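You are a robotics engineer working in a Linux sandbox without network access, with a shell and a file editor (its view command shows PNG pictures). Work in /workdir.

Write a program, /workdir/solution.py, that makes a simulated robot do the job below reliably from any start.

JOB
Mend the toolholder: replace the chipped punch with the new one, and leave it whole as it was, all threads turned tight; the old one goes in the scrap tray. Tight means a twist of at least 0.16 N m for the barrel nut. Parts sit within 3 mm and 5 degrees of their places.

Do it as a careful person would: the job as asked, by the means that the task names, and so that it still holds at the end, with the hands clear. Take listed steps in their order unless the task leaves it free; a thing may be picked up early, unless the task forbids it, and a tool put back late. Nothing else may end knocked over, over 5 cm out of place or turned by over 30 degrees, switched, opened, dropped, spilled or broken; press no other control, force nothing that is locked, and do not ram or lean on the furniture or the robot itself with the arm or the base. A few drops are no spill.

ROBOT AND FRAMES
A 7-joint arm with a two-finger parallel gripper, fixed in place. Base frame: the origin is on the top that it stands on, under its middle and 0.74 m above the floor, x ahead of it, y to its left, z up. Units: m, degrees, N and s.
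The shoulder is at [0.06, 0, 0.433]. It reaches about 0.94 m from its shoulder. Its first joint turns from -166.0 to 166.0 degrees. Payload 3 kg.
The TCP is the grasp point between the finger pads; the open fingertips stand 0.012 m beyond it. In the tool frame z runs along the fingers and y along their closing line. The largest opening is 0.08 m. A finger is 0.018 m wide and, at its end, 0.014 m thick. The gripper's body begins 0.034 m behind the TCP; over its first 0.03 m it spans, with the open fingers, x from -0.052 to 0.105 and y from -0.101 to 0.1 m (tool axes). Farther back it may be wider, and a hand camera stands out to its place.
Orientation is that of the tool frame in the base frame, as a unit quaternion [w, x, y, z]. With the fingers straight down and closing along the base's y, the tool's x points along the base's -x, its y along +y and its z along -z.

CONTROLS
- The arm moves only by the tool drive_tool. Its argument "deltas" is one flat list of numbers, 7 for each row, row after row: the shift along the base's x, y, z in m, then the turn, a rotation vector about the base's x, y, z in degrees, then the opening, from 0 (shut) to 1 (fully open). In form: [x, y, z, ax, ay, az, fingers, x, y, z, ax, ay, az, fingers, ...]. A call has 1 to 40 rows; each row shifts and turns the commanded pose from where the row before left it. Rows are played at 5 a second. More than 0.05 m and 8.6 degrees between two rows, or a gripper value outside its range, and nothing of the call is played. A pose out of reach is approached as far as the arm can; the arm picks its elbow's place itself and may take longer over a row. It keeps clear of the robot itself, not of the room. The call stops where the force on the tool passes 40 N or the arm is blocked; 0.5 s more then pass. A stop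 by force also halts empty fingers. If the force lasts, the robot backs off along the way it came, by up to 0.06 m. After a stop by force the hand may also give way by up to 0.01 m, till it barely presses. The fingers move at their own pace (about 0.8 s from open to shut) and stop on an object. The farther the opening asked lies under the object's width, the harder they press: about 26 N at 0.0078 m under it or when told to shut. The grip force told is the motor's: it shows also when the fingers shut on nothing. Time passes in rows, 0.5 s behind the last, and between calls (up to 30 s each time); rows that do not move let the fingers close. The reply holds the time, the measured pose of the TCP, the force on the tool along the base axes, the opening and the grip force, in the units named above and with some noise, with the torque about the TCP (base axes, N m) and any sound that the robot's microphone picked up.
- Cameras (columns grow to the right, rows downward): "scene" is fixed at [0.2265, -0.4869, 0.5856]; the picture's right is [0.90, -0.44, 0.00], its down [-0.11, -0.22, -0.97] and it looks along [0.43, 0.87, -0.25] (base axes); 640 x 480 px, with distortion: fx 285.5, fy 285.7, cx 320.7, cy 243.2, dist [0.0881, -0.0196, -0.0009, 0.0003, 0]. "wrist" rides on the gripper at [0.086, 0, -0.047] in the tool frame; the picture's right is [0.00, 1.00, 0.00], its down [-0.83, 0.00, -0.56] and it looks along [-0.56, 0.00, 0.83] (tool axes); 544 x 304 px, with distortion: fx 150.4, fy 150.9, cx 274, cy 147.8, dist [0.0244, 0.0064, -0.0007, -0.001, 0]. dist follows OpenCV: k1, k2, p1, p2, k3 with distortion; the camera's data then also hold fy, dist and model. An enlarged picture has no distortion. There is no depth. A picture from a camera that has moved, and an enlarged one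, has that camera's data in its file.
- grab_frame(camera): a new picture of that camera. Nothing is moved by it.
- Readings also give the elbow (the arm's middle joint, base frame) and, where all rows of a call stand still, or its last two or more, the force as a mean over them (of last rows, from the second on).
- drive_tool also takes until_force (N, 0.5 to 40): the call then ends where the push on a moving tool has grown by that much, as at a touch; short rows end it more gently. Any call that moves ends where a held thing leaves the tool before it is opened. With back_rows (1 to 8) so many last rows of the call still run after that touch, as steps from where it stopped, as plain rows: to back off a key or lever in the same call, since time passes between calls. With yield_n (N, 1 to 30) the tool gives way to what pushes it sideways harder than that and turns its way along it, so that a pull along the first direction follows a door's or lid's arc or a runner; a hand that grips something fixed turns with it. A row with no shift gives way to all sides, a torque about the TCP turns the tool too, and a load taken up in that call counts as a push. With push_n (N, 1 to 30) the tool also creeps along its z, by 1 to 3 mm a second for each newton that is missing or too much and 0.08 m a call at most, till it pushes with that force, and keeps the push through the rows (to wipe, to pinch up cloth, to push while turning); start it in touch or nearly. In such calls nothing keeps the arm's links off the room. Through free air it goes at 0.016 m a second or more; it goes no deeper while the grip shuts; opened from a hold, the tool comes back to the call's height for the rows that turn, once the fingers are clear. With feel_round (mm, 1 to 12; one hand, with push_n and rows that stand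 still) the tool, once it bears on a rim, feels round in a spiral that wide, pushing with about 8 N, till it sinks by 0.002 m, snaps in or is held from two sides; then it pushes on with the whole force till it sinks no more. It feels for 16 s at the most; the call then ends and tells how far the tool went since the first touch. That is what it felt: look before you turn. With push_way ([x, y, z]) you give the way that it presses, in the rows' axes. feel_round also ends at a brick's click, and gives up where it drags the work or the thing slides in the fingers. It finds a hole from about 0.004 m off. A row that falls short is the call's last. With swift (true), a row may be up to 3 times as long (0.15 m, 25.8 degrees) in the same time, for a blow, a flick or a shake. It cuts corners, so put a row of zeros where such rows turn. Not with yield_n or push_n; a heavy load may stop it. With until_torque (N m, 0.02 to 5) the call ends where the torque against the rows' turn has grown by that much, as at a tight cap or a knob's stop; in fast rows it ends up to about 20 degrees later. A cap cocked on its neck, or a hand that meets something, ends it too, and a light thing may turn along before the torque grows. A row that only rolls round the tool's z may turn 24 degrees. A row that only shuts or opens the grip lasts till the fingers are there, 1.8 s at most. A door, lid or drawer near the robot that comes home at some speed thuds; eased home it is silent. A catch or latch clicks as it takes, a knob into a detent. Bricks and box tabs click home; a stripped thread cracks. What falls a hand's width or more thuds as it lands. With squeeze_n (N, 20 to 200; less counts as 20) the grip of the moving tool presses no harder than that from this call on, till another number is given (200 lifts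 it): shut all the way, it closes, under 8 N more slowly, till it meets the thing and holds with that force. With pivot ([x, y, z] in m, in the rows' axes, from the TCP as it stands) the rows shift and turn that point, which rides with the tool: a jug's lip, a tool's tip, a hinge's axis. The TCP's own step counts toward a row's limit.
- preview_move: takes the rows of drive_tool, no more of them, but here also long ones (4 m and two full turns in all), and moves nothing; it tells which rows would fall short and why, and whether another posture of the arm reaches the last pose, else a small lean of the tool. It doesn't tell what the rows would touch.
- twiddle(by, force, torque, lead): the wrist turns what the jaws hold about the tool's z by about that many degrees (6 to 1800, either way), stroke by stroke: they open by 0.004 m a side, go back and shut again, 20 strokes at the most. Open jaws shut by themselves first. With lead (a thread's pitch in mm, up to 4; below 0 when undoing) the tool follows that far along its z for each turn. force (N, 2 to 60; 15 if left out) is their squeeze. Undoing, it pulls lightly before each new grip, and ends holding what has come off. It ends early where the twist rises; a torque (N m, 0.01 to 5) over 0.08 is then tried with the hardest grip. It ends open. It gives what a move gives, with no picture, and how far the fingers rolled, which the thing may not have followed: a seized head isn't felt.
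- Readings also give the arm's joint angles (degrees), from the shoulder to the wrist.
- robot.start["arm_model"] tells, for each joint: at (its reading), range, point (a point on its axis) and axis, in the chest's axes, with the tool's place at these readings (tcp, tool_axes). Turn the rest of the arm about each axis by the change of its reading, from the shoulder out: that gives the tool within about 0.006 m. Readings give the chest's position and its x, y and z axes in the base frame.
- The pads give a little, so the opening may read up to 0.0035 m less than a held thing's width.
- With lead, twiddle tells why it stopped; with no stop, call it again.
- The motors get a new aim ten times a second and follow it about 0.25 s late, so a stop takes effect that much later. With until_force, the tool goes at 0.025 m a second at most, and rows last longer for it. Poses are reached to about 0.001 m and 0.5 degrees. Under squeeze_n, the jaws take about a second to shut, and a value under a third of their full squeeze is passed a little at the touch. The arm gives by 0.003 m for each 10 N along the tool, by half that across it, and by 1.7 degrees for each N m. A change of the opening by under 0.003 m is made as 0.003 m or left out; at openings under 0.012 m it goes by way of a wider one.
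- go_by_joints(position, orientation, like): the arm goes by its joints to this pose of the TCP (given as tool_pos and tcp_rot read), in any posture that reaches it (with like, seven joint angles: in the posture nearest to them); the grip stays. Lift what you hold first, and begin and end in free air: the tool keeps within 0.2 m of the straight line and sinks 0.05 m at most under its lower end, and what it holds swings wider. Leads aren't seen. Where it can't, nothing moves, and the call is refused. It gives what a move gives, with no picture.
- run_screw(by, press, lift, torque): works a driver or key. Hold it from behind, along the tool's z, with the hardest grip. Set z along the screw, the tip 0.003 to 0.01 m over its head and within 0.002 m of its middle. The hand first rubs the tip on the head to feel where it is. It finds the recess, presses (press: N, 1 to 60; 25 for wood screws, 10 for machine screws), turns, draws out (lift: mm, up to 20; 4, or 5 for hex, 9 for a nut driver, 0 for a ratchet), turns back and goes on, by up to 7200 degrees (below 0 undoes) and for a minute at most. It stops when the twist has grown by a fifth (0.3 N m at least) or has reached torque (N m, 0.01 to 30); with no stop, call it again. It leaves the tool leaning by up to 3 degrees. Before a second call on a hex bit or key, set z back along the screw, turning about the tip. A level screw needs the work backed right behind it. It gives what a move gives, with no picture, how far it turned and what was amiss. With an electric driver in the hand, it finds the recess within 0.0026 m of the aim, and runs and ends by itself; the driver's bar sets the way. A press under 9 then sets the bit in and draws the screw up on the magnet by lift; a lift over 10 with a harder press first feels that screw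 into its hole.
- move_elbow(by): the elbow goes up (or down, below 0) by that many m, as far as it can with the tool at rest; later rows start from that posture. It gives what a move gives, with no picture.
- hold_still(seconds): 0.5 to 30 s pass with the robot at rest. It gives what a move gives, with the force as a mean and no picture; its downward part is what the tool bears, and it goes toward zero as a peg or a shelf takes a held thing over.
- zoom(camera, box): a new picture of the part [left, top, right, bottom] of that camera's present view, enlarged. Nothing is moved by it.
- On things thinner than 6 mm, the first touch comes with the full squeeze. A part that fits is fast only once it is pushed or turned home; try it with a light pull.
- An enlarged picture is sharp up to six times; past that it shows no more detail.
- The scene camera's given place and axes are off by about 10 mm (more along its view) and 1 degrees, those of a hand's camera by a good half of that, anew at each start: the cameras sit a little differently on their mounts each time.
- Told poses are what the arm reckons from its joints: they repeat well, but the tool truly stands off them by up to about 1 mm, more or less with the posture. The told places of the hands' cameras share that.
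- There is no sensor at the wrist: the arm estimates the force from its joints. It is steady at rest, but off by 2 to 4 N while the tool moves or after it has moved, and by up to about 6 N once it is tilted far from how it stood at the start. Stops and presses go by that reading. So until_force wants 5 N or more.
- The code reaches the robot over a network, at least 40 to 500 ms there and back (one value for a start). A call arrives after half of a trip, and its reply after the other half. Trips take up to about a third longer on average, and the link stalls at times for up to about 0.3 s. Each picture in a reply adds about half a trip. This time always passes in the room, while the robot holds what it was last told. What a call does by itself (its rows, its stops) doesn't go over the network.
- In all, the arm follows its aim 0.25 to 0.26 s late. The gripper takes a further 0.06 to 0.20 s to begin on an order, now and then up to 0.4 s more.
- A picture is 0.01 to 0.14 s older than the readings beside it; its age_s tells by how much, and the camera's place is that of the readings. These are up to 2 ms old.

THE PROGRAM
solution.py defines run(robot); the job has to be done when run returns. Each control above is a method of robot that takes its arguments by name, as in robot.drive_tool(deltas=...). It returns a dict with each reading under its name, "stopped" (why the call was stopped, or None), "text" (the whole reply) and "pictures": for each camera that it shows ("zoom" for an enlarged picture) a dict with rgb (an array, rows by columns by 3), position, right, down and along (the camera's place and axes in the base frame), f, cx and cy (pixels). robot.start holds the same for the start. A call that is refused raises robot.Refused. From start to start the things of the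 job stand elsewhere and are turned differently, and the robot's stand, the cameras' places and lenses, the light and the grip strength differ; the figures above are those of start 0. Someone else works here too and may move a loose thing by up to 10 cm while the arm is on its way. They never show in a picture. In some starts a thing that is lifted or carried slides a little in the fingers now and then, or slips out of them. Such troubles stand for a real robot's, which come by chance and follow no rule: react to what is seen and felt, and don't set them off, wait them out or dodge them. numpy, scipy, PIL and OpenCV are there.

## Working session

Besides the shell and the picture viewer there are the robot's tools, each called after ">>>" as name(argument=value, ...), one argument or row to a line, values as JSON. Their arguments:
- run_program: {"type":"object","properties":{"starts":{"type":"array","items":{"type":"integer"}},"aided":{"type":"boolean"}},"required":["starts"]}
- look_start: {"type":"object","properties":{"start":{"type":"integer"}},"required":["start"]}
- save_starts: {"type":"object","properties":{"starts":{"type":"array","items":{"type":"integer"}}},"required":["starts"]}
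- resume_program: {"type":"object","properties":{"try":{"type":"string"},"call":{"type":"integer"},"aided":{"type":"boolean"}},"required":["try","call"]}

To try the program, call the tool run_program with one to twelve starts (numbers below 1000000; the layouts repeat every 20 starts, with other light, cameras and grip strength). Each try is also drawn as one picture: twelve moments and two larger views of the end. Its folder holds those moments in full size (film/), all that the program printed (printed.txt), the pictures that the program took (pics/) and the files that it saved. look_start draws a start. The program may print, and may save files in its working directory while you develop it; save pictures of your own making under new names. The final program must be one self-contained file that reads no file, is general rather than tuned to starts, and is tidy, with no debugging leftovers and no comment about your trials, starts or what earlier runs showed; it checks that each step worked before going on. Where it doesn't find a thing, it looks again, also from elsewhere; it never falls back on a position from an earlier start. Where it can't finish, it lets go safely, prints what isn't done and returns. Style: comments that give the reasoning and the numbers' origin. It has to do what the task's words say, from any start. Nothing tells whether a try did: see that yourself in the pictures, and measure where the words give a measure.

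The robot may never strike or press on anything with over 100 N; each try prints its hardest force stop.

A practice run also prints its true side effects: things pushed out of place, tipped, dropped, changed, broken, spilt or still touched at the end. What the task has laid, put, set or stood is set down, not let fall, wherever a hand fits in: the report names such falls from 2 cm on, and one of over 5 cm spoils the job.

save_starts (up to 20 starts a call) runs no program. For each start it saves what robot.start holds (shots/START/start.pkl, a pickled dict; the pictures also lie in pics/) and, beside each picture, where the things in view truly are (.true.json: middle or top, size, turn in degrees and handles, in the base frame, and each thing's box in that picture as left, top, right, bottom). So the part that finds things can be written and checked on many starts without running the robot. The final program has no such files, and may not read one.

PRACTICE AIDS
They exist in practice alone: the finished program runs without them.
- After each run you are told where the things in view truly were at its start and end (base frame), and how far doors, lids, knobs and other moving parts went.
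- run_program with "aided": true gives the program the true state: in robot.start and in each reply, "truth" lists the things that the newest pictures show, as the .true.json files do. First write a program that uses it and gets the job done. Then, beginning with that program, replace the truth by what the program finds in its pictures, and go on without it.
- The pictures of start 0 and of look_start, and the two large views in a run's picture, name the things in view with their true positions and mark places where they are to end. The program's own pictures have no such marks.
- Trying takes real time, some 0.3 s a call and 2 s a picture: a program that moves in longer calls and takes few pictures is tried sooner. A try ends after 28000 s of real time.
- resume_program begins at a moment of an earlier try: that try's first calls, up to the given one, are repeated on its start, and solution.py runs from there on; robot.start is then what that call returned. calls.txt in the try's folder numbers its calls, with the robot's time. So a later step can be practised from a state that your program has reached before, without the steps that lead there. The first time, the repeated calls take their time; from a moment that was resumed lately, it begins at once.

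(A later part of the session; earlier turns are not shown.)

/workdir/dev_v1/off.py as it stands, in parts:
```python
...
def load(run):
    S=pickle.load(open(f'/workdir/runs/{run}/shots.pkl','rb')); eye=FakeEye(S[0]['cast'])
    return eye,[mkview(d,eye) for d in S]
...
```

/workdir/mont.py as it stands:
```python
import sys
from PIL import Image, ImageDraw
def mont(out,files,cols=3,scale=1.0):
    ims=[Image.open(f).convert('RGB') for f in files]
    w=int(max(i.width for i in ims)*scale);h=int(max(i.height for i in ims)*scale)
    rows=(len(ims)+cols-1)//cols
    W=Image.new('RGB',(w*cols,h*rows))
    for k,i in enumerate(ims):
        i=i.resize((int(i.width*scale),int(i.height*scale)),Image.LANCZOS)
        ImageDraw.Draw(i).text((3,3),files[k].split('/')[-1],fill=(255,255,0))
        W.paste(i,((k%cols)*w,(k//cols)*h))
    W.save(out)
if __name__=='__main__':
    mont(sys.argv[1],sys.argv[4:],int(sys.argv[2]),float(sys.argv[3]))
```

```bash
cd /workdir; cat dev/c_things.py dev/rec.py dev/dry.py dev/cases.py dev/offjob.py
```

```text
# ---------------------------------------------------------------- the things

def chamfered(length, width, chamfer, z):
    a, b, c = length / 2, width / 2, chamfer
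    return [(x, y, z) for x, y in [(a, b - c), (a - c, b), (c - a, b), (-a, b - c), (-a, c - b), (c - a, -b), (a - c, -b), (a, c - b)]]


# The kit's measures, in mm, taken from enlarged pictures.
PLATE = chamfered(103.2, 57, 5.8, 11.3)
WHOLE_HOLDER = Shape([(21, 11.3), (21, 31), (21, 87.4), (20.3, 88), (10, 88), (10, 96.8), (8.9, 98), (4.5, 98), (4.5, 108)],
                     rims=[(11.4, 88), (6.3, 97)], outlines=[PLATE], hidden=(4, 7, 8))
BLOCK = Shape(outlines=[chamfered(110, 56, 4, 22)])
TRAY = Shape(outlines=[chamfered(140, 85, 4, 28)])
# An A3 sheet that leans back; its own origin is the middle of its lower edge.
LEAFLET = Shape(outlines=[[(-210, 0, 2), (210, 0, 2), (210, 134, 265), (-210, 134, 265)]])


PUNCH = [(9, 0), (9, 8), (6, 8), (6, 64), (4.5, 65.6), (4.5, 79), (3.7, 80)]
PUNCH_TIP = 0.111  # its height in the holder
BLOCK_FLOOR = 0.010  # height of the new punch's foot in its block
PITCH = 0.002
THREAD_TURN = 1080  # degrees from the thread's start to its end
THREAD_RISE = PITCH * THREAD_TURN / 360


class Part:
    """A turned part: the widths at which it can be gripped, the height of its foot in the holder,
    how far above the foot the TCP grips (all in mm), and the tilts of the hand that suit it."""

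    def __init__(self, name, shape, colour, widths, seat, grip, tilts):
        self.name, self.shape, self.colour, self.tilts = name, shape, colour, tilts
        self.widths, self.seat, self.grip = np.array(widths) * MM, seat * MM, grip * MM
        self.width, self.opening = self.widths[0], self.widths[0] + 0.016
        self.foot, self.axis = None, UP

    def outline(self, foot, axis):
        return np.vstack([rod_points(foot + z0 * axis, axis, r, z1 - z0) for r, z0, z1 in self.shape.sides])

    def body(self, axis):
        """Points within the part's walls, from its middle."""
        return np.vstack([rod_points((z0 - self.shape.height / 2) * axis, axis, r - 0.004, z1 - z0)
                          for r, z0, z1 in self.shape.sides])[::5]

    def stands(self, axis):
        """Whether the part, let go with its axis this way, rights itself: 5 degrees inside its tipping angle."""
        return np.arccos(min(axis[2], 1)) < np.arctan2(self.shape.radius, self.shape.height / 2) - np.radians(5)

    def lowest(self, axis):
        """Height of the part's lowest point above its foot when its axis points this way."""
        return float(np.min(self.shape.profile @ [-np.hypot(*axis[:2]), axis[2]]))


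def toolholder_parts():
    """The palm is 34 mm behind the TCP and the punch stands 58 mm out of the collar, so the
    low parts are gripped with the hand tilted. The nose is gripped just above its flange."""
    nose = [(14, 0), (14, 4.2), (13.3, 5), (10, 5), (10, 19.8), (8.9, 21)]
    return [Part("barrel nut", Shape([(21, 0), (21, 56.4), (20.3, 57)], [(10.5, 56)]), is_steel, [42], 31, 50, [0]),
            Part("stripper nose", Shape(nose, [(6.3, 20)], hidden=(2,)), is_yellowish, [20, 28], 77, 18.5, [0]),
            Part("stripper spring", Shape([(13, 0), (13, 24)], [(6.5, 24)], bore=6.5), is_yellowish, [26], 53, 19, [45]),
            Part("punch collar", Shape([(15, 0), (15, 13.4), (14.4, 14)], [(6.25, 13.2), (7.1, 14)], bore=6.25),
                 is_steel, [30], 39, 16, [45]),
            Part("chipped punch", Shape(PUNCH[:5] + [(4.5, 76)], hidden=(2, 5)), is_steel, [12], 31, 50, [60, 52, 45, 35]),
            Part("new punch", Shape(PUNCH, hidden=(2,)), is_yellowish, [12], 31, 56, [0, -15, 15, -28, 30, -36, 45])]


def flat(x):
    """Place of a thing that stands on the bench, from (x, y, yaw)."""
    return at_height(x, 0), frame(UP, x[2]), None


def upright(foot):
    return foot, np.eye(3), None


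def find_leaflet(views, middle):
    """(x, y, yaw): bare bench before and beside a white slope that is as wide as the sheet."""
    def template(along, back):
        under = (np.abs(along) < 0.205) & (back > 0.005) & (back < 0.06)
        before = (np.abs(along) < 0.205) & (back < -0.005) & (back > -0.03)
        beside = (np.abs(np.abs(along) - 0.235) < 0.02) & (back > 0) & (back < 0.06)
        return 0.7 * spread(before) + 0.3 * spread(beside) - spread(under)

    grid = ground_grid(middle, 0.55, 0.005)
    layer = share_of_views(views, grid, is_mat) + 0.5 * share_of_views(views, grid, is_wood) - share_of_views(views, grid, is_white)
    score, place, yaw = best_template(layer, grid, template, 0.27, range(0, 360, 4))
    # A perfect match scores 2.
    return fit_edges([(v, LEAFLET, flat) for v in views], [*place[:2], yaw], [0.01, 0.01, 3], (8, 5, 3)) if score > 0.9 else None


def behind_leaflet(leaflet, points, border=0.0):
    local = (points - at_height(leaflet, 0)) @ frame(UP, leaflet[2])
    return (np.abs(local[..., 0]) < 0.21 + border) & (local[..., 1] > -border)


def find_tray(views, middle, half):
    """(x, y, yaw) of a red box with the tray's measures, or None."""
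    def template(along, across):
        beyond = np.maximum(np.abs(along) - 0.07, np.abs(across) - 0.0425)
        return spread(beyond < 0) - 0.5 * spread((beyond > 0) & (beyond < 0.015))

    grid = ground_grid(middle, half, 0.003, 0.028)
    score, place, yaw = best_template(share_of_views(views, grid, is_red), grid, template, 0.11, range(0, 180, 4))
    return fit_edges([(v, TRAY, flat) for v in views], [*place[:2], yaw], [0.004, 0.004, 3], (4, 3, 2)) if score > 0.5 else None


def holder_candidates(views, grid, allowed):
    """Dark upright things, as (x, y, yaw), those most like the holder first."""
    tones = np.array([v.tones(grid + z * UP) for v in views for z in (0.035, 0.05, 0.065)])
    light = np.where(is_red(tones) | np.isnan(tones[..., 0]), np.log(150), tones[..., 0]).mean(0)
    found = []
    for k in peaks(np.where(allowed, -ndimage.gaussian_filter(light, 1.5), -np.inf), 11, 6):
        spots = ground_grid(grid[k], 0.016, 0.002).reshape(-1, 3)
        # Each view has its own best spot: the camera's mount is not yet known.
        matches = np.array([[edge_match(v, WHOLE_HOLDER, spots, frame(UP, yaw), 1.0, 3.0) for v in views] for yaw in range(0, 180, 6)])
        turn = int(np.argmax(matches.max(2).mean(1)))
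        found.append((matches[turn].max(1).mean(), np.r_[spots[matches[turn].argmax(1)].mean(0)[:2], 6.0 * turn]))
    return [x for match, x in sorted(found, key=lambda f: -f[0]) if match > 0.3]


def calibrate(views, guess):
    """The holder's (x, y, yaw) and the camera's mount, from views of it with the hand turned
    differently: an error of the mount turns with the hand, the holder does not."""
    def place(x):
        return at_height(x, 0), frame(UP, x[2]), x[3:]

    # The mount is off by about 6 mm and 0.6 degrees.
    prior, leeway = np.r_[guess, np.zeros(6)], np.array([0.01, 0.01, 4] + [0.005] * 3 + [0.011] * 3)
    spots = ground_grid(guess, 0.02, MM).reshape(-1, 3)
    seen = [v.project(spots[np.argmax(edge_match(v, WHOLE_HOLDER, spots, frame(UP, guess[2]), 2.0))] + 0.06 * UP) for v in views]

    def misses(x):
        pixels = [v.project(at_height(x, 0.06), x[3:]) - uv for v, uv in zip(views, seen)]
        return np.r_[np.ravel(pixels) / 3, (x - prior) / leeway]

    rough = optimize.least_squares(misses, prior, x_scale=leeway, loss="soft_l1").x
    x = fit_edges([(v, WHOLE_HOLDER, place) for v in views], rough, leeway, (14, 9, 6, 4, 3, 2))
    return x[:3], x[3:]


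def block_of(views, foot):
    """(x, y, yaw) of the block whose hole, 24 mm from its middle, holds the new punch."""
    options = [np.r_[(foot + 0.024 * heading(yaw))[:2], yaw] for yaw in range(0, 360, 4)]
    return max(options, key=lambda x: sum(edge_match(v, BLOCK, *flat(x)[:2], 2.0)[0] for v in views))


def standing_candidates(views, part, grid, allowed):
    """Feet of upright things of the part's colour and shape, the best match first."""
    colour = np.mean([share_of_views(views, grid + share * part.shape.height * UP, part.colour) for share in (0.4, 0.65, 0.9)], 0)
    cells = part.width / 3 / (grid[1, 0, 0] - grid[0, 0, 0])
    alone = ndimage.gaussian_filter(colour, cells) - ndimage.gaussian_filter(colour, 3 * cells)
    found = []
    for k in peaks(np.where(allowed, alone, -np.inf), 9, 8):
        spots = ground_grid(grid[k], 0.012, 0.001, grid[k][2]).reshape(-1, 3)
        match = np.mean([edge_match(v, part.shape, spots, np.eye(3), 1.0, 3.0) for v in views], 0)
        found.append((match.max() * (0.5 + 0.5 * colour[k]), spots[match.argmax()]))
    note("candidates", part.name, [(round(float(m), 2), f[:2].round(3)) for m, f in found])
    return [foot for match, foot in sorted(found, key=lambda f: -f[0]) if match > 0.1]


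def likeness(view, part, foot, axis):
    """How well edges and colour say that the part is there, 0 to 1."""
    body = foot + np.linspace(0.25, 0.85, 5)[:, None] * part.shape.height * axis
    across = unit(np.cross(axis, view.camera()[0] - foot))
    tones = view.tones(np.vstack([body + side * 0.33 * part.width * across for side in (-1, 1)]))
    # Bare steel mirrors its surroundings, so of a grey part it is only asked that it isn't yellow.
    fits = is_yellowish(tones) == (part.colour is is_yellowish)
    colour = fits[np.isfinite(tones[:, 0])].mean() if np.isfinite(tones).any() else 0.0
    return float(edge_match(view, part.shape, foot, frame(axis), 0.7, 3.0)[0] * min(1.0, 0.3 + colour))


def fit_pose(views, part, foot, axis, reaches):
    """The foot and axis near these that fit the views best, and the likeness there."""
    half, yaw = part.shape.height / 2, bearing(axis) + 90

    def place(x):
        return x[:3] - half * unit(x[3:]), frame(unit(x[3:]), yaw), None

    x = fit_edges([(v, part.shape, place) for v in views], np.r_[foot + half * axis, axis], [0.004] * 3 + [0.15] * 3, reaches)
    foot, axis = place(x)[0], unit(x[3:])
    return foot, axis, float(np.mean([likeness(v, part, foot, axis) for v in views]))


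def fallen_candidates(views, part, grid, is_free, holder):
    """Feet and axes at which the part may have come to rest in the free space over the grid: any
    way up on anything up to 33 mm high, or hanging on the holder. The best match comes first."""
    cell, half = grid[1, 0, 0] - grid[0, 0, 0], part.shape.height / 2
    cells = grid[:, :, None] + np.arange(0, 0.12, cell)[:, None] * UP
    solid = share_of_views(views, cells, part.colour) ** 2 * is_free(cells)

    def filled(middles, axis):
        """How far the part's body, with its middle at these places, shows its colour in all views."""
        index = np.rint((middles[:, None] + part.body(axis) - cells[0, 0, 0]) / cell).astype(int)
        return solid.ravel()[np.ravel_multi_index(index.T, solid.shape, mode="clip")].mean(0)

    middles = cells[ndimage.uniform_filter(solid, int(part.width / cell)) > 0.35]
    hanging, found = np.hypot(*(middles - holder)[:, :2].T) < 0.015, []
    # The longer the part, the finer its direction has to be tried.
    rings = int(np.clip(part.shape.height / 0.008, 4, 10))
    for rise in np.linspace(-90, 90, 2 * rings + 1):
        for turn in np.linspace(0, 360, max(1, round((4 * rings if rise else 40) * np.cos(np.radians(rise)))), endpoint=False):
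            axis = np.cos(np.radians(rise)) * heading(turn) + np.sin(np.radians(rise)) * UP
            low = middles[:, 2] - half * axis[2] + part.lowest(axis)
            resting = np.where(hanging, (low > part.seat - 0.008) & (rise > 45), np.abs(low - 0.015) < 0.018)
            # A part leans or lies high up less often than it lies on the mat.
            worth = filled(middles[resting], axis) * np.where((low < 0.005) | hanging, 1.0, 0.85)[resting]
            best = [k for k in np.argsort(-worth)[:2000] if worth[k] > 0.5]
            feet, worth = middles[resting][best] - half * axis, worth[best]
            # Within a tile of 60 mm the part looks alike from the camera.
            tiles = np.floor(feet[:, :2] / 0.06) @ [100, 1]
            for tile in (tiles == tile for tile in np.unique(tiles)):
                match = worth[tile] * np.mean([edge_match(v, part.shape, feet[tile], frame(axis), 1.5, 5.0) for v in views], 0)
                found.append((match.max(), feet[tile][match.argmax()], axis))
    fits = [fit_pose(views, part, foot, axis, (4, 3, 2)) for _, foot, axis in sorted(found, key=lambda f: -f[0])[:20]]
    fits = [(like * filled((foot + half * axis)[None], axis)[0], foot, axis) for foot, axis, like in fits]
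    distinct = []
    for worth, foot, axis in sorted(fits, key=lambda fit: -fit[0]):
        if worth > 0.12 and all(np.linalg.norm(foot - other) > 0.008 or axis @ way < 0.9 for other, way in distinct):
            distinct.append((foot, axis))
            note("fallen", part.name, foot, axis, worth)
    return distinct


# ---- dev recording
import pickle, sys, traceback
np.set_printoptions(precision=4, suppress=True, linewidth=250, legacy='1.25')
DROP=0; MAXDROP=6; TUMBLE=0.5; SEED=0
SHOTS=[]; TRUTH={}; LOGF=open('log.txt','w'); STATE=dict(t=0,n=0)
def log(*a): print(*a,file=LOGF,flush=True)
def note(*a):
    if a[0]=='GIVEN UP': log(traceback.format_exc())
    if a[0] in('TROUBLE','UNWIND'):
        STATE['p']=STATE.get('p',0)+1
        if STATE['p']<9: print(STATE['n'],a[0][0],str(a[1])[:60] if a[0][0]=='T' else '',end='; ')
    log('%3d %5.1f'%(STATE['n'],STATE['t']),*[('%.4g'%x if isinstance(x,float) else x[:50] if isinstance(x,str) else np.array(x) if isinstance(x,list) and x and isinstance(x[0],float) else x) for x in a])
class Spy:
    def __init__(s,r): s._r=r; s.start=r.start; s.Refused=r.Refused; s.upd(r.start); 'wrist' in r.start['pictures'] or s.start['pictures'].update(s.grab_frame(camera='wrist')['pictures'])
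    def upd(s,r):
        STATE['t']=r.get('clock',STATE['t'])
        if r.get('sound'): note('SOUND',r['sound'])
        if r.get('stopped') and 'changed by as much' not in r['stopped'] and 'torque grew' not in r['stopped']: log('      STOP',STATE['n'],r['stopped'],r.get('finger_gap'),r.get('tool_pos'))
        for t in r.get('truth') or []:
            o=TRUTH.get(t['name'])
            if o and 'centre' in t and t['name'] in('scrap tray','punch block','leaflet') and np.linalg.norm(np.subtract(o['centre'],t['centre']))>0.002: log('      MOVED',STATE['n'],t['name'],o['centre'],o['yaw'],t['centre'],t['yaw'])
            TRUTH[t['name']]=t
    def drop(s,f,k):
        job=JOBS[0]; rows=np.reshape(k['deltas'],(-1,7)).copy(); h=job.hand
        if 'rng' not in STATE: STATE['rng']=np.random.default_rng(int(s.start['pictures']['wrist']['rgb'].sum())+SEED); STATE['drops']=0
        rng=STATE['rng']
        if not job.held or len(k)>1 or len(rows)<4 or rows[:,6].max()>0 or np.abs(rows[:,:3]).sum()<0.025 or STATE['drops']>=MAXDROP: return
        if rng.random()>DROP*(1 if job.held in job.rings else 2): return
        STATE['drops']+=1
        cut=int(rng.integers(2,min(len(rows),32))); rows=rows[:cut+1]; end=h.p+rows[:,:3].sum(0)
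        if end[2]>0.13 and np.hypot(*(end-job.holder)[:2])>0.04 and rng.random()<TUMBLE:
            R=h.R
            for r in rows: R=Rotation.from_rotvec(r[3:6],degrees=True).as_matrix()@R
            side=1 if R[2,0]>0.3 else rng.choice([-1,1]); extra=np.zeros((int(rng.integers(3,7)),7)); extra[:,3:6]=-side*7*R[:,1]*np.sign(np.cross(R[:,1],R[:,0])[2] or 1)
            rows=np.vstack([rows,extra])
        rows[-1,6]=(h.gap+0.014)/0.08
        r=f(deltas=[float(v) for v in rows.ravel()]); STATE['n']+=1
        r=dict(f(deltas=[0.0]*7)); r['stopped']='FORCED: the held thing left the tool'; s.upd(r); return r
    def __getattr__(s,n):
        f=getattr(s._r,n)
        def g(**k):
            STATE['n']+=1
            if DROP and n=='drive_tool':
                r=s.drop(f,k)
                if r: return r
            r=f(**k); s.upd(r); return r
        return g
def raw(v):
    d={k:x for k,x in v.__dict__.items() if k not in('eye','tone','ink','fields')}; d['rgb']=np.round(d['rgb']*v.eye.cast).astype(np.uint8); d['cast']=v.eye.cast; d['mount']=v.eye.mount.copy(); return d
def keep(tag,v):
    SHOTS.append(dict(raw(v),tag=tag,truth=dict(TRUTH),call=STATE['n']))
    for n,t in TRUTH.items():
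        if tag.startswith(n): log('          truth',n,t['centre'],'tilt',t.get('tilt'),'yaw',t['yaw'])
    return v
def dump(): pickle.dump(SHOTS,open('shots.pkl','wb'))
_run=run; JOBS=[]; _init=Job.__init__
def _i(s,r): _init(s,r); JOBS.append(s)
Job.__init__=_i
def run(robot):
    robot=Spy(robot)
    try: _run(robot)
    finally:
        try: keep('last',JOBS[0].eye.look())
        except Exception: pass
        dump()
# dry run of the planning with random fallen poses: dry.py drops seeds layouts...
import sys, os, traceback
os.environ['OMP_NUM_THREADS']='1'; os.environ['OPENBLAS_NUM_THREADS']='1'
exec(open('/workdir/dev/offjob.py').read())
LOG=[]
class Stuck(Exception): pass
def note(*a):
    LOG.append(a)
    if a[0]=='TROUBLE' and [str(b[1]) for b in LOG if b[0]=='TROUBLE'][-5:].count(str(a[1]))==5 and str(a[1])!='drop': raise Stuck()
def base(n):
    f='/tmp/job%d.pkl'%n
    return offjob(('019_start%d' if n<12 else '020_start%d')%n,n)[0]
def dry(n,seed,drops,force=None):
    LOG.clear(); job=base(n); h=job.hand; K=h.kinematics; rng=np.random.default_rng(1000*seed+n); S=dict(drops=0,true={},steps=[],gap=0)
    class R_:
        class Refused(Exception): pass
        def preview_move(s,deltas): return dict(text='ok')
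        def go_by_joints(s,**k): h.q=np.array(k['like']); h.p,h.R=K.forward(h.q)[:2]; return None
    h.robot=R_(); h.read=lambda r:None
    def play(poses,free=True,**k):
        for p,yaw,tilt,o in poses: h.q=K.solve(p,attitude(yaw,tilt),h.q,6)[0]
        h.p=h.goal=h.aim=p; h.R=h.aim_R=attitude(yaw,tilt); h.yaw,h.tilt,h.opening=yaw,tilt,o; h.gap=o or S['gap']; h.stopped=None; return True
    h.play=play; play([(at_height(job.holder,.2),job.facing,0,.08)]*5); h.q=K.posture(h.p,h.yaw,0)[0]
    job.sight=lambda part:None; job.check_hold=lambda:None; job.unscrew=lambda:None
    job.tighten=lambda:setattr(job,'twist',.3)
    job.lower_to_touch=lambda p,force=8:h.move(p)
    job.seen_in_holder=lambda part:True
    def search(part):
        if part in S['true']: job.mark(part,*S['true'].pop(part))
    job.search=search; po=job.pull_out
    def pull(part):
        f0=part.foot; po(part)
        if part.foot is not f0:
            a=part.axis if abs(part.axis[2])>.9 else unit(heading(rng.uniform(0,360))+UP*part.axis[2]); S['true'][part]=(at_height(part.foot,0)-at_height(part.shape.height/2*a,part.lowest(a)),a); S['steps'].append('PULL')
    job.pull_out=pull
    def scrap():
        floor=at_height(job.tray,.004); h.move(job.hover(floor,.06,lambda spot:job.placing(spot,job.laying_slants(),yaws=[job.tray[2]+e+s for e in (0,180) for s in (0,-12,12,-24,24)]))); job.let_go(floor,.08)
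    job.scrap=scrap; fetch=job.fetch
    def f(part):
        S['gap']=part.width; fetch(part); S['steps'].append(part.name.split()[-1][:3]+('' if part.axis is UP else '/%.0f'%job.lean))
        if S['drops']<drops and (part.name==force if force else rng.random()<.25):
            S['drops']+=1; kind=rng.choice(['lie','lie','up','inv']) if part in job.rings else 'lie'; kind='up' if kind=='inv' and part.shape.bore else kind
            for _ in range(1000):
                a=UP if kind=='up' else -UP if kind=='inv' else unit(heading(rng.uniform(0,360))-UP*{'stripper nose':.26,'chipped punch':.05,'new punch':.05}.get(part.name,0))
                m=at_height(h.p,0)+np.r_[rng.normal(0,.07,2),0]; foot=m-at_height(part.shape.height/2*a,part.lowest(a)); o=part.outline(foot,a)
                others=job.room.points([part.name]); others=others[np.linalg.norm(others-m,axis=1)<.15]
                if job.is_free(o,part).all() and (not len(others) or np.linalg.norm(o[:,None]-others,axis=2).min()>.005) and np.hypot(*(m-job.tray*[1,1,0])[:2])>.045: break
            S['true'][part]=(foot,a); S['steps'].append('DROP:%s@%s'%(kind,m[:2].round(2))); h.gap=0; raise Trouble('drop')
    job.fetch=f; job.survey=lambda:None; t=time.time()
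    try: job.mend(); res='ok'
    except (Trouble,Stuck) as e: res='FAIL'
    except Exception: res=traceback.format_exc()
    tr=[str(a[1]) for a in LOG if a[0]=='TROUBLE' and str(a[1])!='drop']
    rooms=[a[2][0] for a in LOG if a[0] in('plan','plan grip') and a[2]]
    return job,'%2d/%d %s %.0fs minroom %.0f | %s | %s'%(n,seed,res,time.time()-t,1000*min(rooms,default=0),' '.join(S['steps'][:30]),{k[-32:]:tr.count(k) for k in set(tr)})
def w(a): return dry(*a)[1]
if __name__=='__main__':
    from multiprocessing import Pool
    drops=int(sys.argv[1]); force=sys.argv[4] if len(sys.argv)>4 else None
    with Pool(2) as P:
        for r in P.imap(w,[(n,s,drops,force) for s in eval(sys.argv[2]) for n in eval(sys.argv[3])]): print(r,flush=True)
# offline test of the search on recorded cases: cases.py [filter]
import os; os.environ['OMP_NUM_THREADS']='1'; os.environ['OPENBLAS_NUM_THREADS']='1'
exec(open('/workdir/dev/offjob.py').read()); cv2.setNumThreads(1)
def note(*a): pass
def case(f):
    C=pickle.load(open(f,'rb')); n=int(f.split('start')[1].split('_')[0]); job=Job(FR(n)); eye=FakeEye(C['ov'][0]['cast']); eye.mount=C['ov'][0]['mount']; eye.doubt=.002
    job.plate=C['holder']; job.holder=at_height(C['holder'],0); job.tray=C['tray']; job.block=C['block']; job.grid=ground_grid(job.holder,.55,.005); job.own_ground=np.ones(job.grid.shape[:2],bool)
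    L=truth0(n).get('leaflet'); job.leaflet=np.array([9,9,0.])
    for p in job.parts:
        t=C['truth'].get(p.name); p.foot=np.array(t['centre'])-p.shape.height/2*UP if t and t.get('tilt',0)<5 else np.array([5,5,0.])
    part=[p for p in job.parts if p.name==C['name']][0]
    return job,part,[mkview(d,eye) for d in C['ov']],[mkview(d,eye) for d in C['cl']],C
def err(part,foot,axis,t):
    tilt=np.degrees(np.arccos(np.clip(axis[2],-1,1))); d=abs(tilt-t['tilt']); d=min(d,abs(180-tilt-t['tilt'])) if part.shape.bore else d
    return '%3.0fmm/%3.0f'%(1000*np.linalg.norm(foot+part.shape.height/2*axis-t['centre']),d)
def one(f):
    job,part,ov,cl,C=case(f); t=C['truth'][part.name]; t0=time.time()
    poses=[p for p in fallen_candidates(ov,part,ground_grid(C['mid'],.132,.003),lambda p:job.is_free(p,part),job.holder) if job.plausible(part,*p)][:3]
    s='%-18s %-7s z%.3f t%3d off%3.0f %2.0fs | '%(os.path.basename(f)[:-4].replace('start',''),part.name[:3]+part.name.split()[1][:3],t['centre'][2],t['tilt'],1000*np.abs((t['centre']-C['mid'])[:2]).max(),time.time()-t0)+' '.join(err(part,*p,t) for p in poses)
    if poses and cl:
        job.close_views=lambda *a:iter(cl); t0=time.time(); fit=job.examine(part,*poses[0]) if job.examine.__code__.co_argcount==4 else job.examine(part,*poses[0],ov); s+=' || %s like %.2f %.0fs'%(err(part,*fit[:2],t),fit[2],time.time()-t0)
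    return s
if __name__=='__main__':
    from multiprocessing import Pool
    F=[f for f in sorted(glob.glob('/workdir/cases/*.pkl')) if eval(sys.argv[1],dict(f=f,name=pickle.load(open(f,'rb'))['name']))]
    with Pool(2) as P:
        for r in P.imap(one,F): print(r,flush=True)
exec(open('/workdir/dev/off.py').read()); exec(open('/workdir/dev/d_job.py').read())
class FR:
    def __init__(s,n): s.start=pickle.load(open(f'/workdir/shots/{n%20}/start.pkl','rb'))
def offjob(run,n):
    eye,V=load(run); job=Job(FR(n)); job.wide=[v for v in V if v.tag=='wide']; job.near=[v for v in V if v.tag=='near']
    cal=[v for v in V if v.tag=='cal'][-4:]
    T=truth0(n); g=np.r_[T['barrel nut']['centre'][:2],T['barrel nut']['yaw']]
    holder,eye.mount=calibrate(cal,g); eye.doubt=0.002
    job.plate=holder; job.holder=at_height(holder,0); job.facing=job.hand.kinematics.azimuth(job.holder)+45
    job.room.things["plate"] = np.vstack([box_points(holder, 0.104, 0.058, [0.009])] + [rod_points(job.holder + side * 0.038 * heading(holder[2]) + 0.016 * UP, UP, 0.007, 0) for side in (-1, 1)])
    job.room.things["boss"] = rod_points(job.holder, UP, 0.021, 0.039)
    for p in job.parts[:5]: job.mark(p,job.holder+p.seat*UP)
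    job.map_bench(job.holder); job.new_punch_found()
    return job,eye,V
def plot(job,extra={},out='/tmp/a.png',S=900):
    im=Image.new('RGB',(S*3//4,S*3//4),'white'); d=ImageDraw.Draw(im); c=job.holder
    def px(p): p=np.atleast_2d(p); return np.column_stack([im.width/2+(p[:,0]-c[0])*S,im.height/2-(p[:,1]-c[1])*S])
    for u,v in px(job.grid[job.mat]): d.point((u,v),fill=(150,190,255))
    cols=['red','green','blue','orange','purple','brown','black','magenta','teal','gray','olive','navy','maroon','lime']
    for i,(k,v) in enumerate({**job.room.things,**extra}.items()):
        for u,w in px(v): d.ellipse([u-1,w-1,u+1,w+1],fill=cols[i%14])
        d.text((3,3+11*i),k,fill=cols[i%14])
    im.save(out); return im
```

```bash
cd /workdir; cat /tmp/ed.py; echo ----; cat /tmp/lg.sh; echo ----; cat /tmp/v4.py; echo ----; cat /tmp/m3.py; echo ---; cat dev/off.py; ls runs | tail -20; cp -r dev /tmp/dev_backup_ctx7
```

```text
class Ed:
    def __init__(s,p): s.p='/workdir/dev/'+p; s.s=open(s.p).read()
    def sub(s,a,b):
        assert s.s.count(a)==1,(s.s.count(a),a); s.s=s.s.replace(a,b); return s
    def between(s,a,b,new):
        assert s.s.count(a)==1,(s.s.count(a),a); i=s.s.index(a); j=s.s.index(b,i); s.s=s.s[:i]+new+s.s[j:]; return s
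    def save(s): open(s.p,'w').write(s.s)
----
# lg.sh run lo hi
awk -v lo=$2 -v hi=$3 '{ if ($1 ~ /^[0-9]+$/) n=$1; if (n>=lo && n<=hi) print }' /workdir/runs/$1/log.txt | grep -v "preview refuses\| fallen \|  truth\|MOVED.*leaflet" | cut -c1-${4:-190}
----
exec(open('/workdir/dev/off.py').read())
import sys
S=pickle.load(open(f'/workdir/runs/{sys.argv[1]}/shots.pkl','rb')); eye=FakeEye(S[0]['cast']); lo,hi=int(sys.argv[3]),int(sys.argv[4])
ims=[]
for d in S:
    if lo<=d['call']<=hi:
        v=mkview(d,eye); v.tag='%d %s'%(d['call'],v.tag); ims.append(img(v))
sheet(ims[:12],int(sys.argv[2]))
----
exec(open('/workdir/dev/off.py').read())
s=pickle.load(open('/workdir/shots/112/start.pkl','rb')); K=Kinematics(s); q0=np.array(s['joint angles'])
easy=np.array([63.69,-7.38,6.14,128.79,0.93,58.56,-45.7]); up2=easy*[1,0,1,0,1,0,1]+[0,0,0,30,0,60,0]
mast=np.vstack([np.linspace([-.16,.165,.1],[-.16,.165,.93],40),[[-.08,.15,.9]]])
def path(a,b):
    W=[];M=[];Z=[]
    for q in np.linspace(a,b,25):
        p,R,J,A=K.forward(q); m,h=hand_boxes(.08); H=p+((m[:,None]+h[:,None]*CORNERS).reshape(-1,3))@R.T
        W.append(max((H@heading(135)).max(),(J@heading(135)).max()+.07)); F=np.vstack([np.linspace(J[3],J[4],12),np.linspace(J[4],p,6)])
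        M.append(np.linalg.norm(F[:,None]-mast,axis=2).min()); Z.append(H[:,2].min())
    return 'wall %.2f zmin %.2f mast %s'%(max(W),min(Z),np.round(M[::2],2))
hit=np.array([47.9,-30.5,76.1,112.4,63.7,55.4,71.2]); print('hit',path(hit,hit)[:10]); print('ok path',path(hit,up2)); print('refused',path(q0,up2))
for q1,q2,q4,q6 in ((0,0,100,10),(0,0,60,10),(15,0,60,10),(0,0,60,56),(25,0,60,20),(0,-15,60,10),(0,0,30,10)):
    a=q0.copy(); a[0]+=q1; a[1]+=q2; a[3]=q4; a[5]=q6; print(q1,q2,q4,q6,K.forward(a)[0],path(q0,a)); print('      ',path(a,up2))
print(path(up2,easy))
print()
for d4,d1 in ((-20,50),(-25,50),(-25,70),(-30,40)):
    a=q0+[0,0,0,d4,0,0,0]; b=a+[d1,0,0,0,0,0,0]; print(d4,d1,K.forward(a)[0],K.forward(b)[0]); print('   ',path(q0,a)); print('   ',path(a,b)); print('   ',path(b,up2))
---
import pickle, glob, sys, time
from PIL import Image, ImageDraw
exec(open('/workdir/dev/a_core.py').read()); exec(open('/workdir/dev/b_vision.py').read()); exec(open('/workdir/dev/b2_fit.py').read()); exec(open('/workdir/dev/c_things.py').read())
np.set_printoptions(precision=4, suppress=True, linewidth=200)
class FakeEye:
    def __init__(s,cast): s.cast=cast; s.mount=np.zeros(6); s.doubt=0.008
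def mkview(d,eye):
    pic=dict(position=d['told_p'],right=d['told_R'][:,0],down=d['told_R'][:,1],along=d['told_R'][:,2],f=d['focal'][0],fy=d['focal'][1],cx=d['centre'][0],cy=d['centre'][1],dist=d['dist'],rgb=d['rgb'])
    if not hasattr(eye,'seat_p'): eye.seat_p=(d['told_p']-d['tool_p'])@d['tool_R']; eye.seat_R=d['tool_R'].T@d['told_R']
    v=View(pic,eye,(d['tool_p'],d['tool_R'],d['gap'])); v.tag=d.get('tag'); v.truth=d.get('truth'); v.saved_mount=d.get('mount'); return v
def load(run):
    S=pickle.load(open(f'/workdir/runs/{run}/shots.pkl','rb')); eye=FakeEye(S[0]['cast'])
    return eye,[mkview(d,eye) for d in S]
def img(v,scale=1):
    im=Image.fromarray(v.rgb.clip(0,255).astype(np.uint8)); im=im.resize((int(im.width*scale),int(im.height*scale)),Image.BICUBIC)
    ImageDraw.Draw(im).text((3,3),str(v.tag),fill=(255,255,0)); return im
def dots(im,uv,scale=1,col=(0,255,0),r=0):
    d=ImageDraw.Draw(im)
    for u,w in (np.reshape(uv,(-1,2))+0.5)*scale-0.5: d.ellipse([u-r,w-r,u+r,w+r],fill=col) if r else d.point((round(u),round(w)),fill=col)
def sheet(ims,cols,out='/tmp/a.png'):
    w=max(i.width for i in ims); h=max(i.height for i in ims); W=Image.new('RGB',(w*cols,h*(-(-len(ims)//cols))))
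    for k,i in enumerate(ims): W.paste(i,(k%cols*w,k//cols*h))
    W.save(out)
def overlay(v,shape,origin,axes=None,scale=2,im=None,col=(0,255,0),px=4,screen=None):
    axes=np.eye(3) if axes is None else axes
    im=im or img(v,scale); l,n=visible_edges(v,shape,origin,axes,px); dots(im,v.project(origin+l@axes.T),scale,col,0.6 if scale>1.5 else 0); return im
def plate(l,w,c): 
    a,b=l/2,w/2; return [(a,b-c),(a-c,b),(c-a,b),(-a,b-c),(-a,c-b),(c-a,-b),(a-c,-b),(a,c-b)]
import json
def load_survey(n):
    d=pickle.load(open(f'/workdir/runs/008_start{n}/survey.pkl','rb')); eye=FakeEye(d['cast'])
    return eye,{k:[mkview(x,eye) for x in d[k]] for k in ('pan','close','zoom')}
def truth0(n):
    T={}
    for f in glob.glob(f'/workdir/shots/{n%20}/pics/*.true.json'):
        for t in json.load(open(f))['things']: T[t['name']]=t
    return T
def note(*a): print(*a)
def keep(t,v): return v
026_start108
026_start109
026_start110
026_start111
027_start112
027_start113
027_start114
027_start115
027_start116
027_start117
027_start118
027_start119
027_start120
027_start121
027_start122
027_start123
028_start112
029_start112
031_start112
032_start112
```

```bash
cd /workdir; cat solution.py | tail -40; python3 - <<'E'
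import pickle,numpy as np,glob
np.set_printoptions(precision=3,suppress=True,linewidth=200)
for f in sorted(glob.glob('shots/*/start.pkl'),key=lambda f:int(f.split('/')[1])):
    s=pickle.load(open(f,'rb')); q=np.array(s['joint angles'])
    if abs(q[2])>25 or abs(q[6])>120: print(f,q,np.array(s['tool_pos']),np.array(s['elbow']),np.array(s['tcp_rot']))
E
```

```text
                # The leaflet leans, so the way down may be narrower than its end.
                room = 0.0 if p is None else min(self.room.clearance(at_height(p, z), R, gap, skip)
                                                 for z in np.arange(p[2], max(p[2], 0.15) + 0.02, 0.04))
                if room > 0.002:
                    # The last joint spans -119 to 209 degrees from the arm's azimuth; a tilt eases it.
                    az = self.kinematics.azimuth(p)
                    yaw = float(az + 5 + wrap(turn - az - 5))
                    failed = sum(abs(yaw - other) < 25 and np.hypot(*(p - q)[:2]) < 0.012 for q, other in self.failures)
                    if yaw > az - 95 - 1.1 * max(tilt, 0):
                        options.append((min(room, 0.025), 0.015 * failed + 0.0005 * rank + 1e-5 * abs(yaw - self.yaw), yaw, p))
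            for room, loss, yaw, p in sorted(options, key=lambda option: option[1] - option[0]):
                if best and room - loss <= best[0]:
                    break
                q, margin = self.kinematics.posture(p, yaw, tilt)
                room = min(room, self.room.clearance(p, attitude(yaw, tilt), gap, skip, q))
                # Each degree less than 20 from a joint's limit weighs like a millimetre less room.
                loss += MM * max(20 - margin, 0)
                if margin > 3 and room > 0.002 and (not best or room - loss > best[0]):
                    best = (room - loss, yaw, tilt)
            if best and best[0] + 0.0005 * rank > 0.012:
                break
        return best

np.set_printoptions(precision=2, suppress=True, linewidth=200, legacy='1.25')
def note(*a): pass
def run(robot):
    h=Hand(robot); K=h.kinematics
    def gbj(q,like=True):
        p,R=K.forward(np.array(q,float))[:2]; x,y,z,w=Rotation.from_matrix(R).as_quat().tolist()
        try: h.read(robot.go_by_joints(position=p.tolist(),orientation=[w,x,y,z],**(dict(like=[float(v) for v in q]) if like else {}))); return 'ok %.1f'%h.reply['clock']
        except robot.Refused as e: return 'REF '+str(e)[:40]
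    easy=K.posture(at_height(K.shoulder+0.5*heading(70),0.42),70+45,0)[0]
    print(h.q,easy)
    up2=easy*[1,0,1,0,1,0,1]+[0,0,0,30,0,60,0]
    print(K.forward(up2)[0])
    for z in (0,0.42,0.55,0.7):
        if z: print('rise',h.move(at_height(h.goal,z)),h.p,h.q,h.stopped)
        r=gbj(up2); print('up',r,h.q,h.stopped)
        if r[:2]=='ok': break
    print('easy',gbj(easy),h.q,h.stopped)
shots/7/start.pkl [ 56.9 -11.   46.5 153.1  13.7  35.3  91.7] [-0.022  0.404  0.28 ] [0.007 0.029 0.754] [0.001 0.    1.    0.   ]
shots/14/start.pkl [ 57.  -17.6  49.2 148.7  19.   44.7  91. ] [-0.051  0.409  0.325] [-0.016 -0.003  0.751] [ 0.     0.     1.    -0.001]
shots/112/start.pkl [ 45.2 -48.9  78.1 158.4  62.4  56.3  70.8] [-0.086  0.325  0.266] [-0.157 -0.104  0.654] [-0.001  0.     1.     0.   ]
shots/138/start.pkl [128.8  17.7 -25.1 123.4  11.4  41.   96. ] [-0.076  0.549  0.267] [-0.018  0.152  0.711] [ 0.    -0.001  1.    -0.001]
shots/147/start.pkl [ 61.7  -7.3  38.9 149.3   7.7  36.6  94.3] [-0.014  0.426  0.288] [0.025 0.045 0.755] [0. 0. 1. 0.]
shots/208/start.pkl [ 54.3  -5.2  45.8 134.5   5.   49.4  96.7] [-0.029  0.486  0.357] [0.029 0.058 0.753] [ 0.     0.     1.    -0.001]
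shots/212/start.pkl [ 63.7 -22.5  37.9 157.   20.   42.9  84.4] [-0.     0.376  0.315] [-0.012 -0.032  0.75 ] [ 0.001 -0.001  1.     0.   ]
shots/213/start.pkl [ 56.9 -10.8  39.5 154.9  12.3  34.   85.6] [0.028 0.402 0.276] [0.018 0.032 0.755] [0.    0.    1.    0.001]
shots/216/start.pkl [  6.1 -54.4 106.9 114.2  60.9  62.9  84.4] [-0.247  0.503  0.252] [-0.218  0.049  0.597] [ 0.    -0.001  1.     0.001]
shots/219/start.pkl [  30.9   56.8   96.1  136.1  -61.9   70.6 -196.1] [-0.184  0.402  0.315] [0.241 0.204 0.613] [ 0.     0.     1.    -0.001]
shots/224/start.pkl [  23.3   59.3   96.7  145.6  -66.5   68.6 -193.7] [-0.154  0.363  0.287] [0.273 0.181 0.603] [0. 0. 1. 0.]
shots/229/start.pkl [ 64.8 -18.7  28.6 156.1  13.4  41.3  81.9] [0.048 0.387 0.312] [ 0.01  -0.013  0.756] [ 0.    -0.001  1.    -0.001]
shots/231/start.pkl [ 79.4 -17.3  27.4 147.3  10.5  48.6  98.7] [-0.062  0.406  0.356] [ 0.018 -0.017  0.757] [0. 0. 1. 0.]
shots/235/start.pkl [ 62.3  -6.   39.6 153.9   7.5  31.   95.3] [-0.016  0.405  0.26 ] [0.027 0.051 0.754] [0. 0. 1. 0.]
shots/239/start.pkl [ 71.5 -14.8  36.9 148.8  12.8  43.8  98.2] [-0.069  0.405  0.327] [ 0.008 -0.001  0.755] [0. 0. 1. 0.]
shots/240/start.pkl [  7.9 -50.5 104.5 114.1  56.1  64.2  86.9] [-0.25   0.501  0.285] [-0.205  0.044  0.618] [-0.001 -0.001  1.     0.   ]
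shots/243/start.pkl [ 62.4 -14.1  31.9 157.3  12.9  35.4  83. ] [0.045 0.388 0.283] [0.017 0.012 0.757] [0.    0.001 1.    0.   ]
shots/251/start.pkl [ 53.1 -14.5  51.1 148.9  17.1  41.6  90.4] [-0.036  0.417  0.31 ] [-0.009  0.015  0.752] [0. 0. 1. 0.]
```

```bash
cd /workdir; for r in 028 029 031 032; do echo == $r; cat runs/${r}_start112/printed.txt | cut -c1-260 | head -30; done; python3 mont.py /tmp/a.png 2 1 $(ls shots/112/pics/*scene.png) $(ls shots/219/pics/*scene.png) $(ls shots/216/pics/*scene.png) $(ls shots/240/pics/*scene.png); ls runs/032_start112 runs/032_start112/film
```

```text
== 028
[[-164.0, 164.0], [-99.0, 99.0], [-164.0, 164.0], [6.0, 174.0], [-164.0, 164.0], [-33.0, 179.0], [-209.0, 119.0]]
at [  51.2  -59.3   53.4  149.3   44.6   79.8 -183.2] [-0.09  0.33  0.42] easy [ 96.89  -7.67  16.77 128.78   2.6   58.6  -46.97]
elbow [  51.2  -59.4   53.3  149.3   44.6   79.7 -183.1] [-0.146, -0.1512, 0.6361] clock: 13.8
tool_pos: [-0.086, 0.3259, 0.4203]
tcp_rot: [-0.002, 0.772, 0.636, 0.001]
wrist_force: [
direct REF it found no way there; nothing moved [  51.2  -59.4   53.3  149.3   44.6   79.7 -183.1]
ODD [  54.35  -56.01   51.59  149.73   41.86   77.02 -180.76] [-0.09  0.33  0.42] REF it found no way there; nothing moved [  51.2  -59.4   53.3  149.3   44.6   79.7 -183.1]
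ODD [  20.98   37.23  109.11  136.76  -39.36   63.76 -141.14] [-0.2   0.38  0.38] REF it found no way there; nothing moved [  51.2  -59.4   53.3  149.3   44.6   79.7 -183.1]
ODD [-63.65  20.94 117.5  136.71 -22.86  55.37 -97.49] [0.35 0.37 0.38] REF it found no way there; nothing moved [  51.2  -59.4   53.3  149.3   44.6   79.7 -183.1]
ODD [ -50.4   -27.63  125.68  101.7    24.82   63.65 -129.24] [0.14 0.63 0.38] REF it found no way there; nothing moved [  51.2  -59.4   53.3  149.3   44.6   79.7 -183.1]
ODD [ 33.33 -34.21  44.16 157.12  46.24  36.54 -42.63] [0.17 0.41 0.38] REF it found no way there; nothing moved [  51.2  -59.4   53.3  149.3   44.6   79.7 -183.1]
ODD [ 87.78 -26.53 -14.74 159.93  -5.5   26.2   -7.06] [0.17 0.41 0.38] REF it found no way there; nothing moved [  51.2  -59.4   53.3  149.3   44.6   79.7 -183.1]
== 029
yaw 258.96578425159925 az 114.12229577762618
yaw 258.96578425159925
  pv [-0.09  0.33  0.42] 258.96578425159925 every row is in reach
  pv [-0.13  0.42  0.42] 258.96578425159925 every row is in reach
  pv [-0.09  0.33  0.42] 159.12229577762616 every row is in reach
  pv [0.17 0.51 0.42] 158.3 would fall short: row 3, 4, 5, 6, 7, 8, 9, 10, 11, 12, 13, 14, 15, 16 (row 3: the arm would meet the robot's body; short by 0.008 m and 3.0 degrees; another posture of the arm reaches the last pose)
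True [  22.5  -66.    70.2  127.9   59.3   89.6 -188.5] [-0.13  0.43  0.42]
direct REF it found no way there; nothing moved [  22.5  -66.    70.2  127.9   59.3   89.6 -188.5]
True [ 16.5 -80.   67.3 126.8  68.2 101.5 -93.8] [-0.13  0.43  0.42]
direct REF it found no way there; nothing moved [ 16.5 -80.   67.3 126.8  68.2 101.5 -93.8]
ODD [  20.98   37.23  109.11  136.76  -39.36   63.76 -141.14] [-0.2   0.38  0.38] REF it found no way there; nothing moved [ 16.5 -80.   67.3 126.8  68.2 101.5 -93.8]
ODD [-63.65  20.94 117.5  136.71 -22.86  55.37 -97.49] [0.35 0.37 0.38] REF it found no way there; nothing moved [ 16.5 -80.   67.3 126.8  68.2 101.5 -93.8]
ODD [ -50.4   -27.63  125.68  101.7    24.82   63.65 -129.24] [0.14 0.63 0.38] REF it found no way there; nothing moved [ 16.5 -80.   67.3 126.8  68.2 101.5 -93.8]
ODD [ 33.33 -34.21  44.16 157.12  46.24  36.54 -42.63] [0.17 0.41 0.38] REF it found no way there; nothing moved [ 16.5 -80.   67.3 126.8  68.2 101.5 -93.8]
ODD [ 87.78 -26.53 -14.74 159.93  -5.5   26.2   -7.06] [0.17 0.41 0.38] REF it found no way there; nothing moved [ 16.5 -80.   67.3 126.8  68.2 101.5 -93.8]
== 031
[ 45.2 -48.9  78.1 158.4  62.4  56.3  70.8] [ 63.69  -7.38   6.14 128.79   0.93  58.56 -45.7 ]
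direct REF it found no way there; nothing moved [ 45.2 -48.9  78.1 158.4  62.4  56.3  70.8]
[ 45.2  -36.67  78.1  126.3   62.4   57.22  70.8 ] [-0.34  0.4   0.43] ok 1.8 [ 45.6 -35.9  78.1 126.4  61.4  56.5  71.5] None
[ 45.2  -24.45  78.1   94.2   62.4   58.15  70.8 ] [-0.48  0.39  0.71] ok 3.2 [ 47.9 -30.5  76.1 112.4  63.7  55.4  71.2] the force on the tool passed its limit at 67 N (the readings are from after the stop); the commanded pose is now the measured one
[ 45.2  -12.23  78.1   62.1   62.4   59.08  70.8 ] [-0.44  0.32  1.02] ok 4.2 [ 48.2 -30.   76.  112.2  64.2  55.4  71.1] the force on the tool passed its limit at 41 N (the readings are from after the stop); the commanded pose is now the measured one
[45.2  0.  78.1 30.  62.4 60.  70.8] [-0.23  0.22  1.25] ok 5.3 [ 48.4 -30.   75.7 111.9  64.3  55.2  71.4] the force on the tool passed its limit at 40 N (the readings are from after the stop); the commanded pose is now the measured one
direct REF it found no way there; nothing moved [ 48.4 -30.   75.7 111.9  64.3  55.2  71.4]
ok 10.0 [ 61.7  -0.7   7.7  31.3   1.6  59.4 -45.9]
[ 62.36  -2.93   7.18  63.8    1.38  59.12 -45.83] [0.26 0.55 0.98] ok 11.8 [ 59.7  -3.1   9.6  64.    1.8  59.  -46.1] None
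[ 63.03  -5.16   6.66  96.29   1.16  58.84 -45.77] [0.27 0.58 0.69] ok 13.5 [ 57.7  -5.5  11.8  96.6   1.6  58.5 -46.1] None
[ 63.69  -7.38   6.14 128.79   0.93  58.56 -45.7 ] [0.23 0.47 0.42] ok 15.2 [ 62.9  -7.7   7.  129.3   0.9  58.  -45.9] None
== 032
[ 45.2 -48.9  78.1 158.4  62.4  56.3  70.8] [ 63.69  -7.38   6.14 128.79   0.93  58.56 -45.7 ]
[0.2  0.39 1.21]
up REF it found no way there; nothing moved [ 45.2 -48.9  78.1 158.4  62.4  56.3  70.8] None
rise True [-0.09  0.33  0.42] [ 52.  -58.6  52.9 149.4  43.9  79.2  76.3] None
up REF it found no way there; nothing moved [ 52.  -58.6  52.9 149.4  43.9  79.2  76.3] None
rise True [-0.09  0.33  0.55] [ 46.1 -59.3  42.8 132.7  36.1  96.6  76.3] None
up REF it found no way there; nothing moved [ 46.1 -59.3  42.8 132.7  36.1  96.6  76.3] None
rise False [-0.09  0.33  0.63] [ 40.2 -56.5  39.4 118.8  33.7 107.2  75.8] out of reach
up REF it found no way there; nothing moved [ 40.2 -56.5  39.4 118.8  33.7 107.2  75.8] out of reach
easy REF it found no way there; nothing moved [ 40.2 -56.5  39.4 118.8  33.7 107.2  75.8] out of reach
runs/032_start112:
calls.txt
film
film.png
pics
printed.txt
solution.py

runs/032_start112/film:
00_0s.png
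01_0s.png
02_0s.png
03_6s.png
04_6s.png
05_6s.png
06_6s.png
07_6s.png
08_6s.png
09_6s.png
10_6s.png
11_6s.png
```

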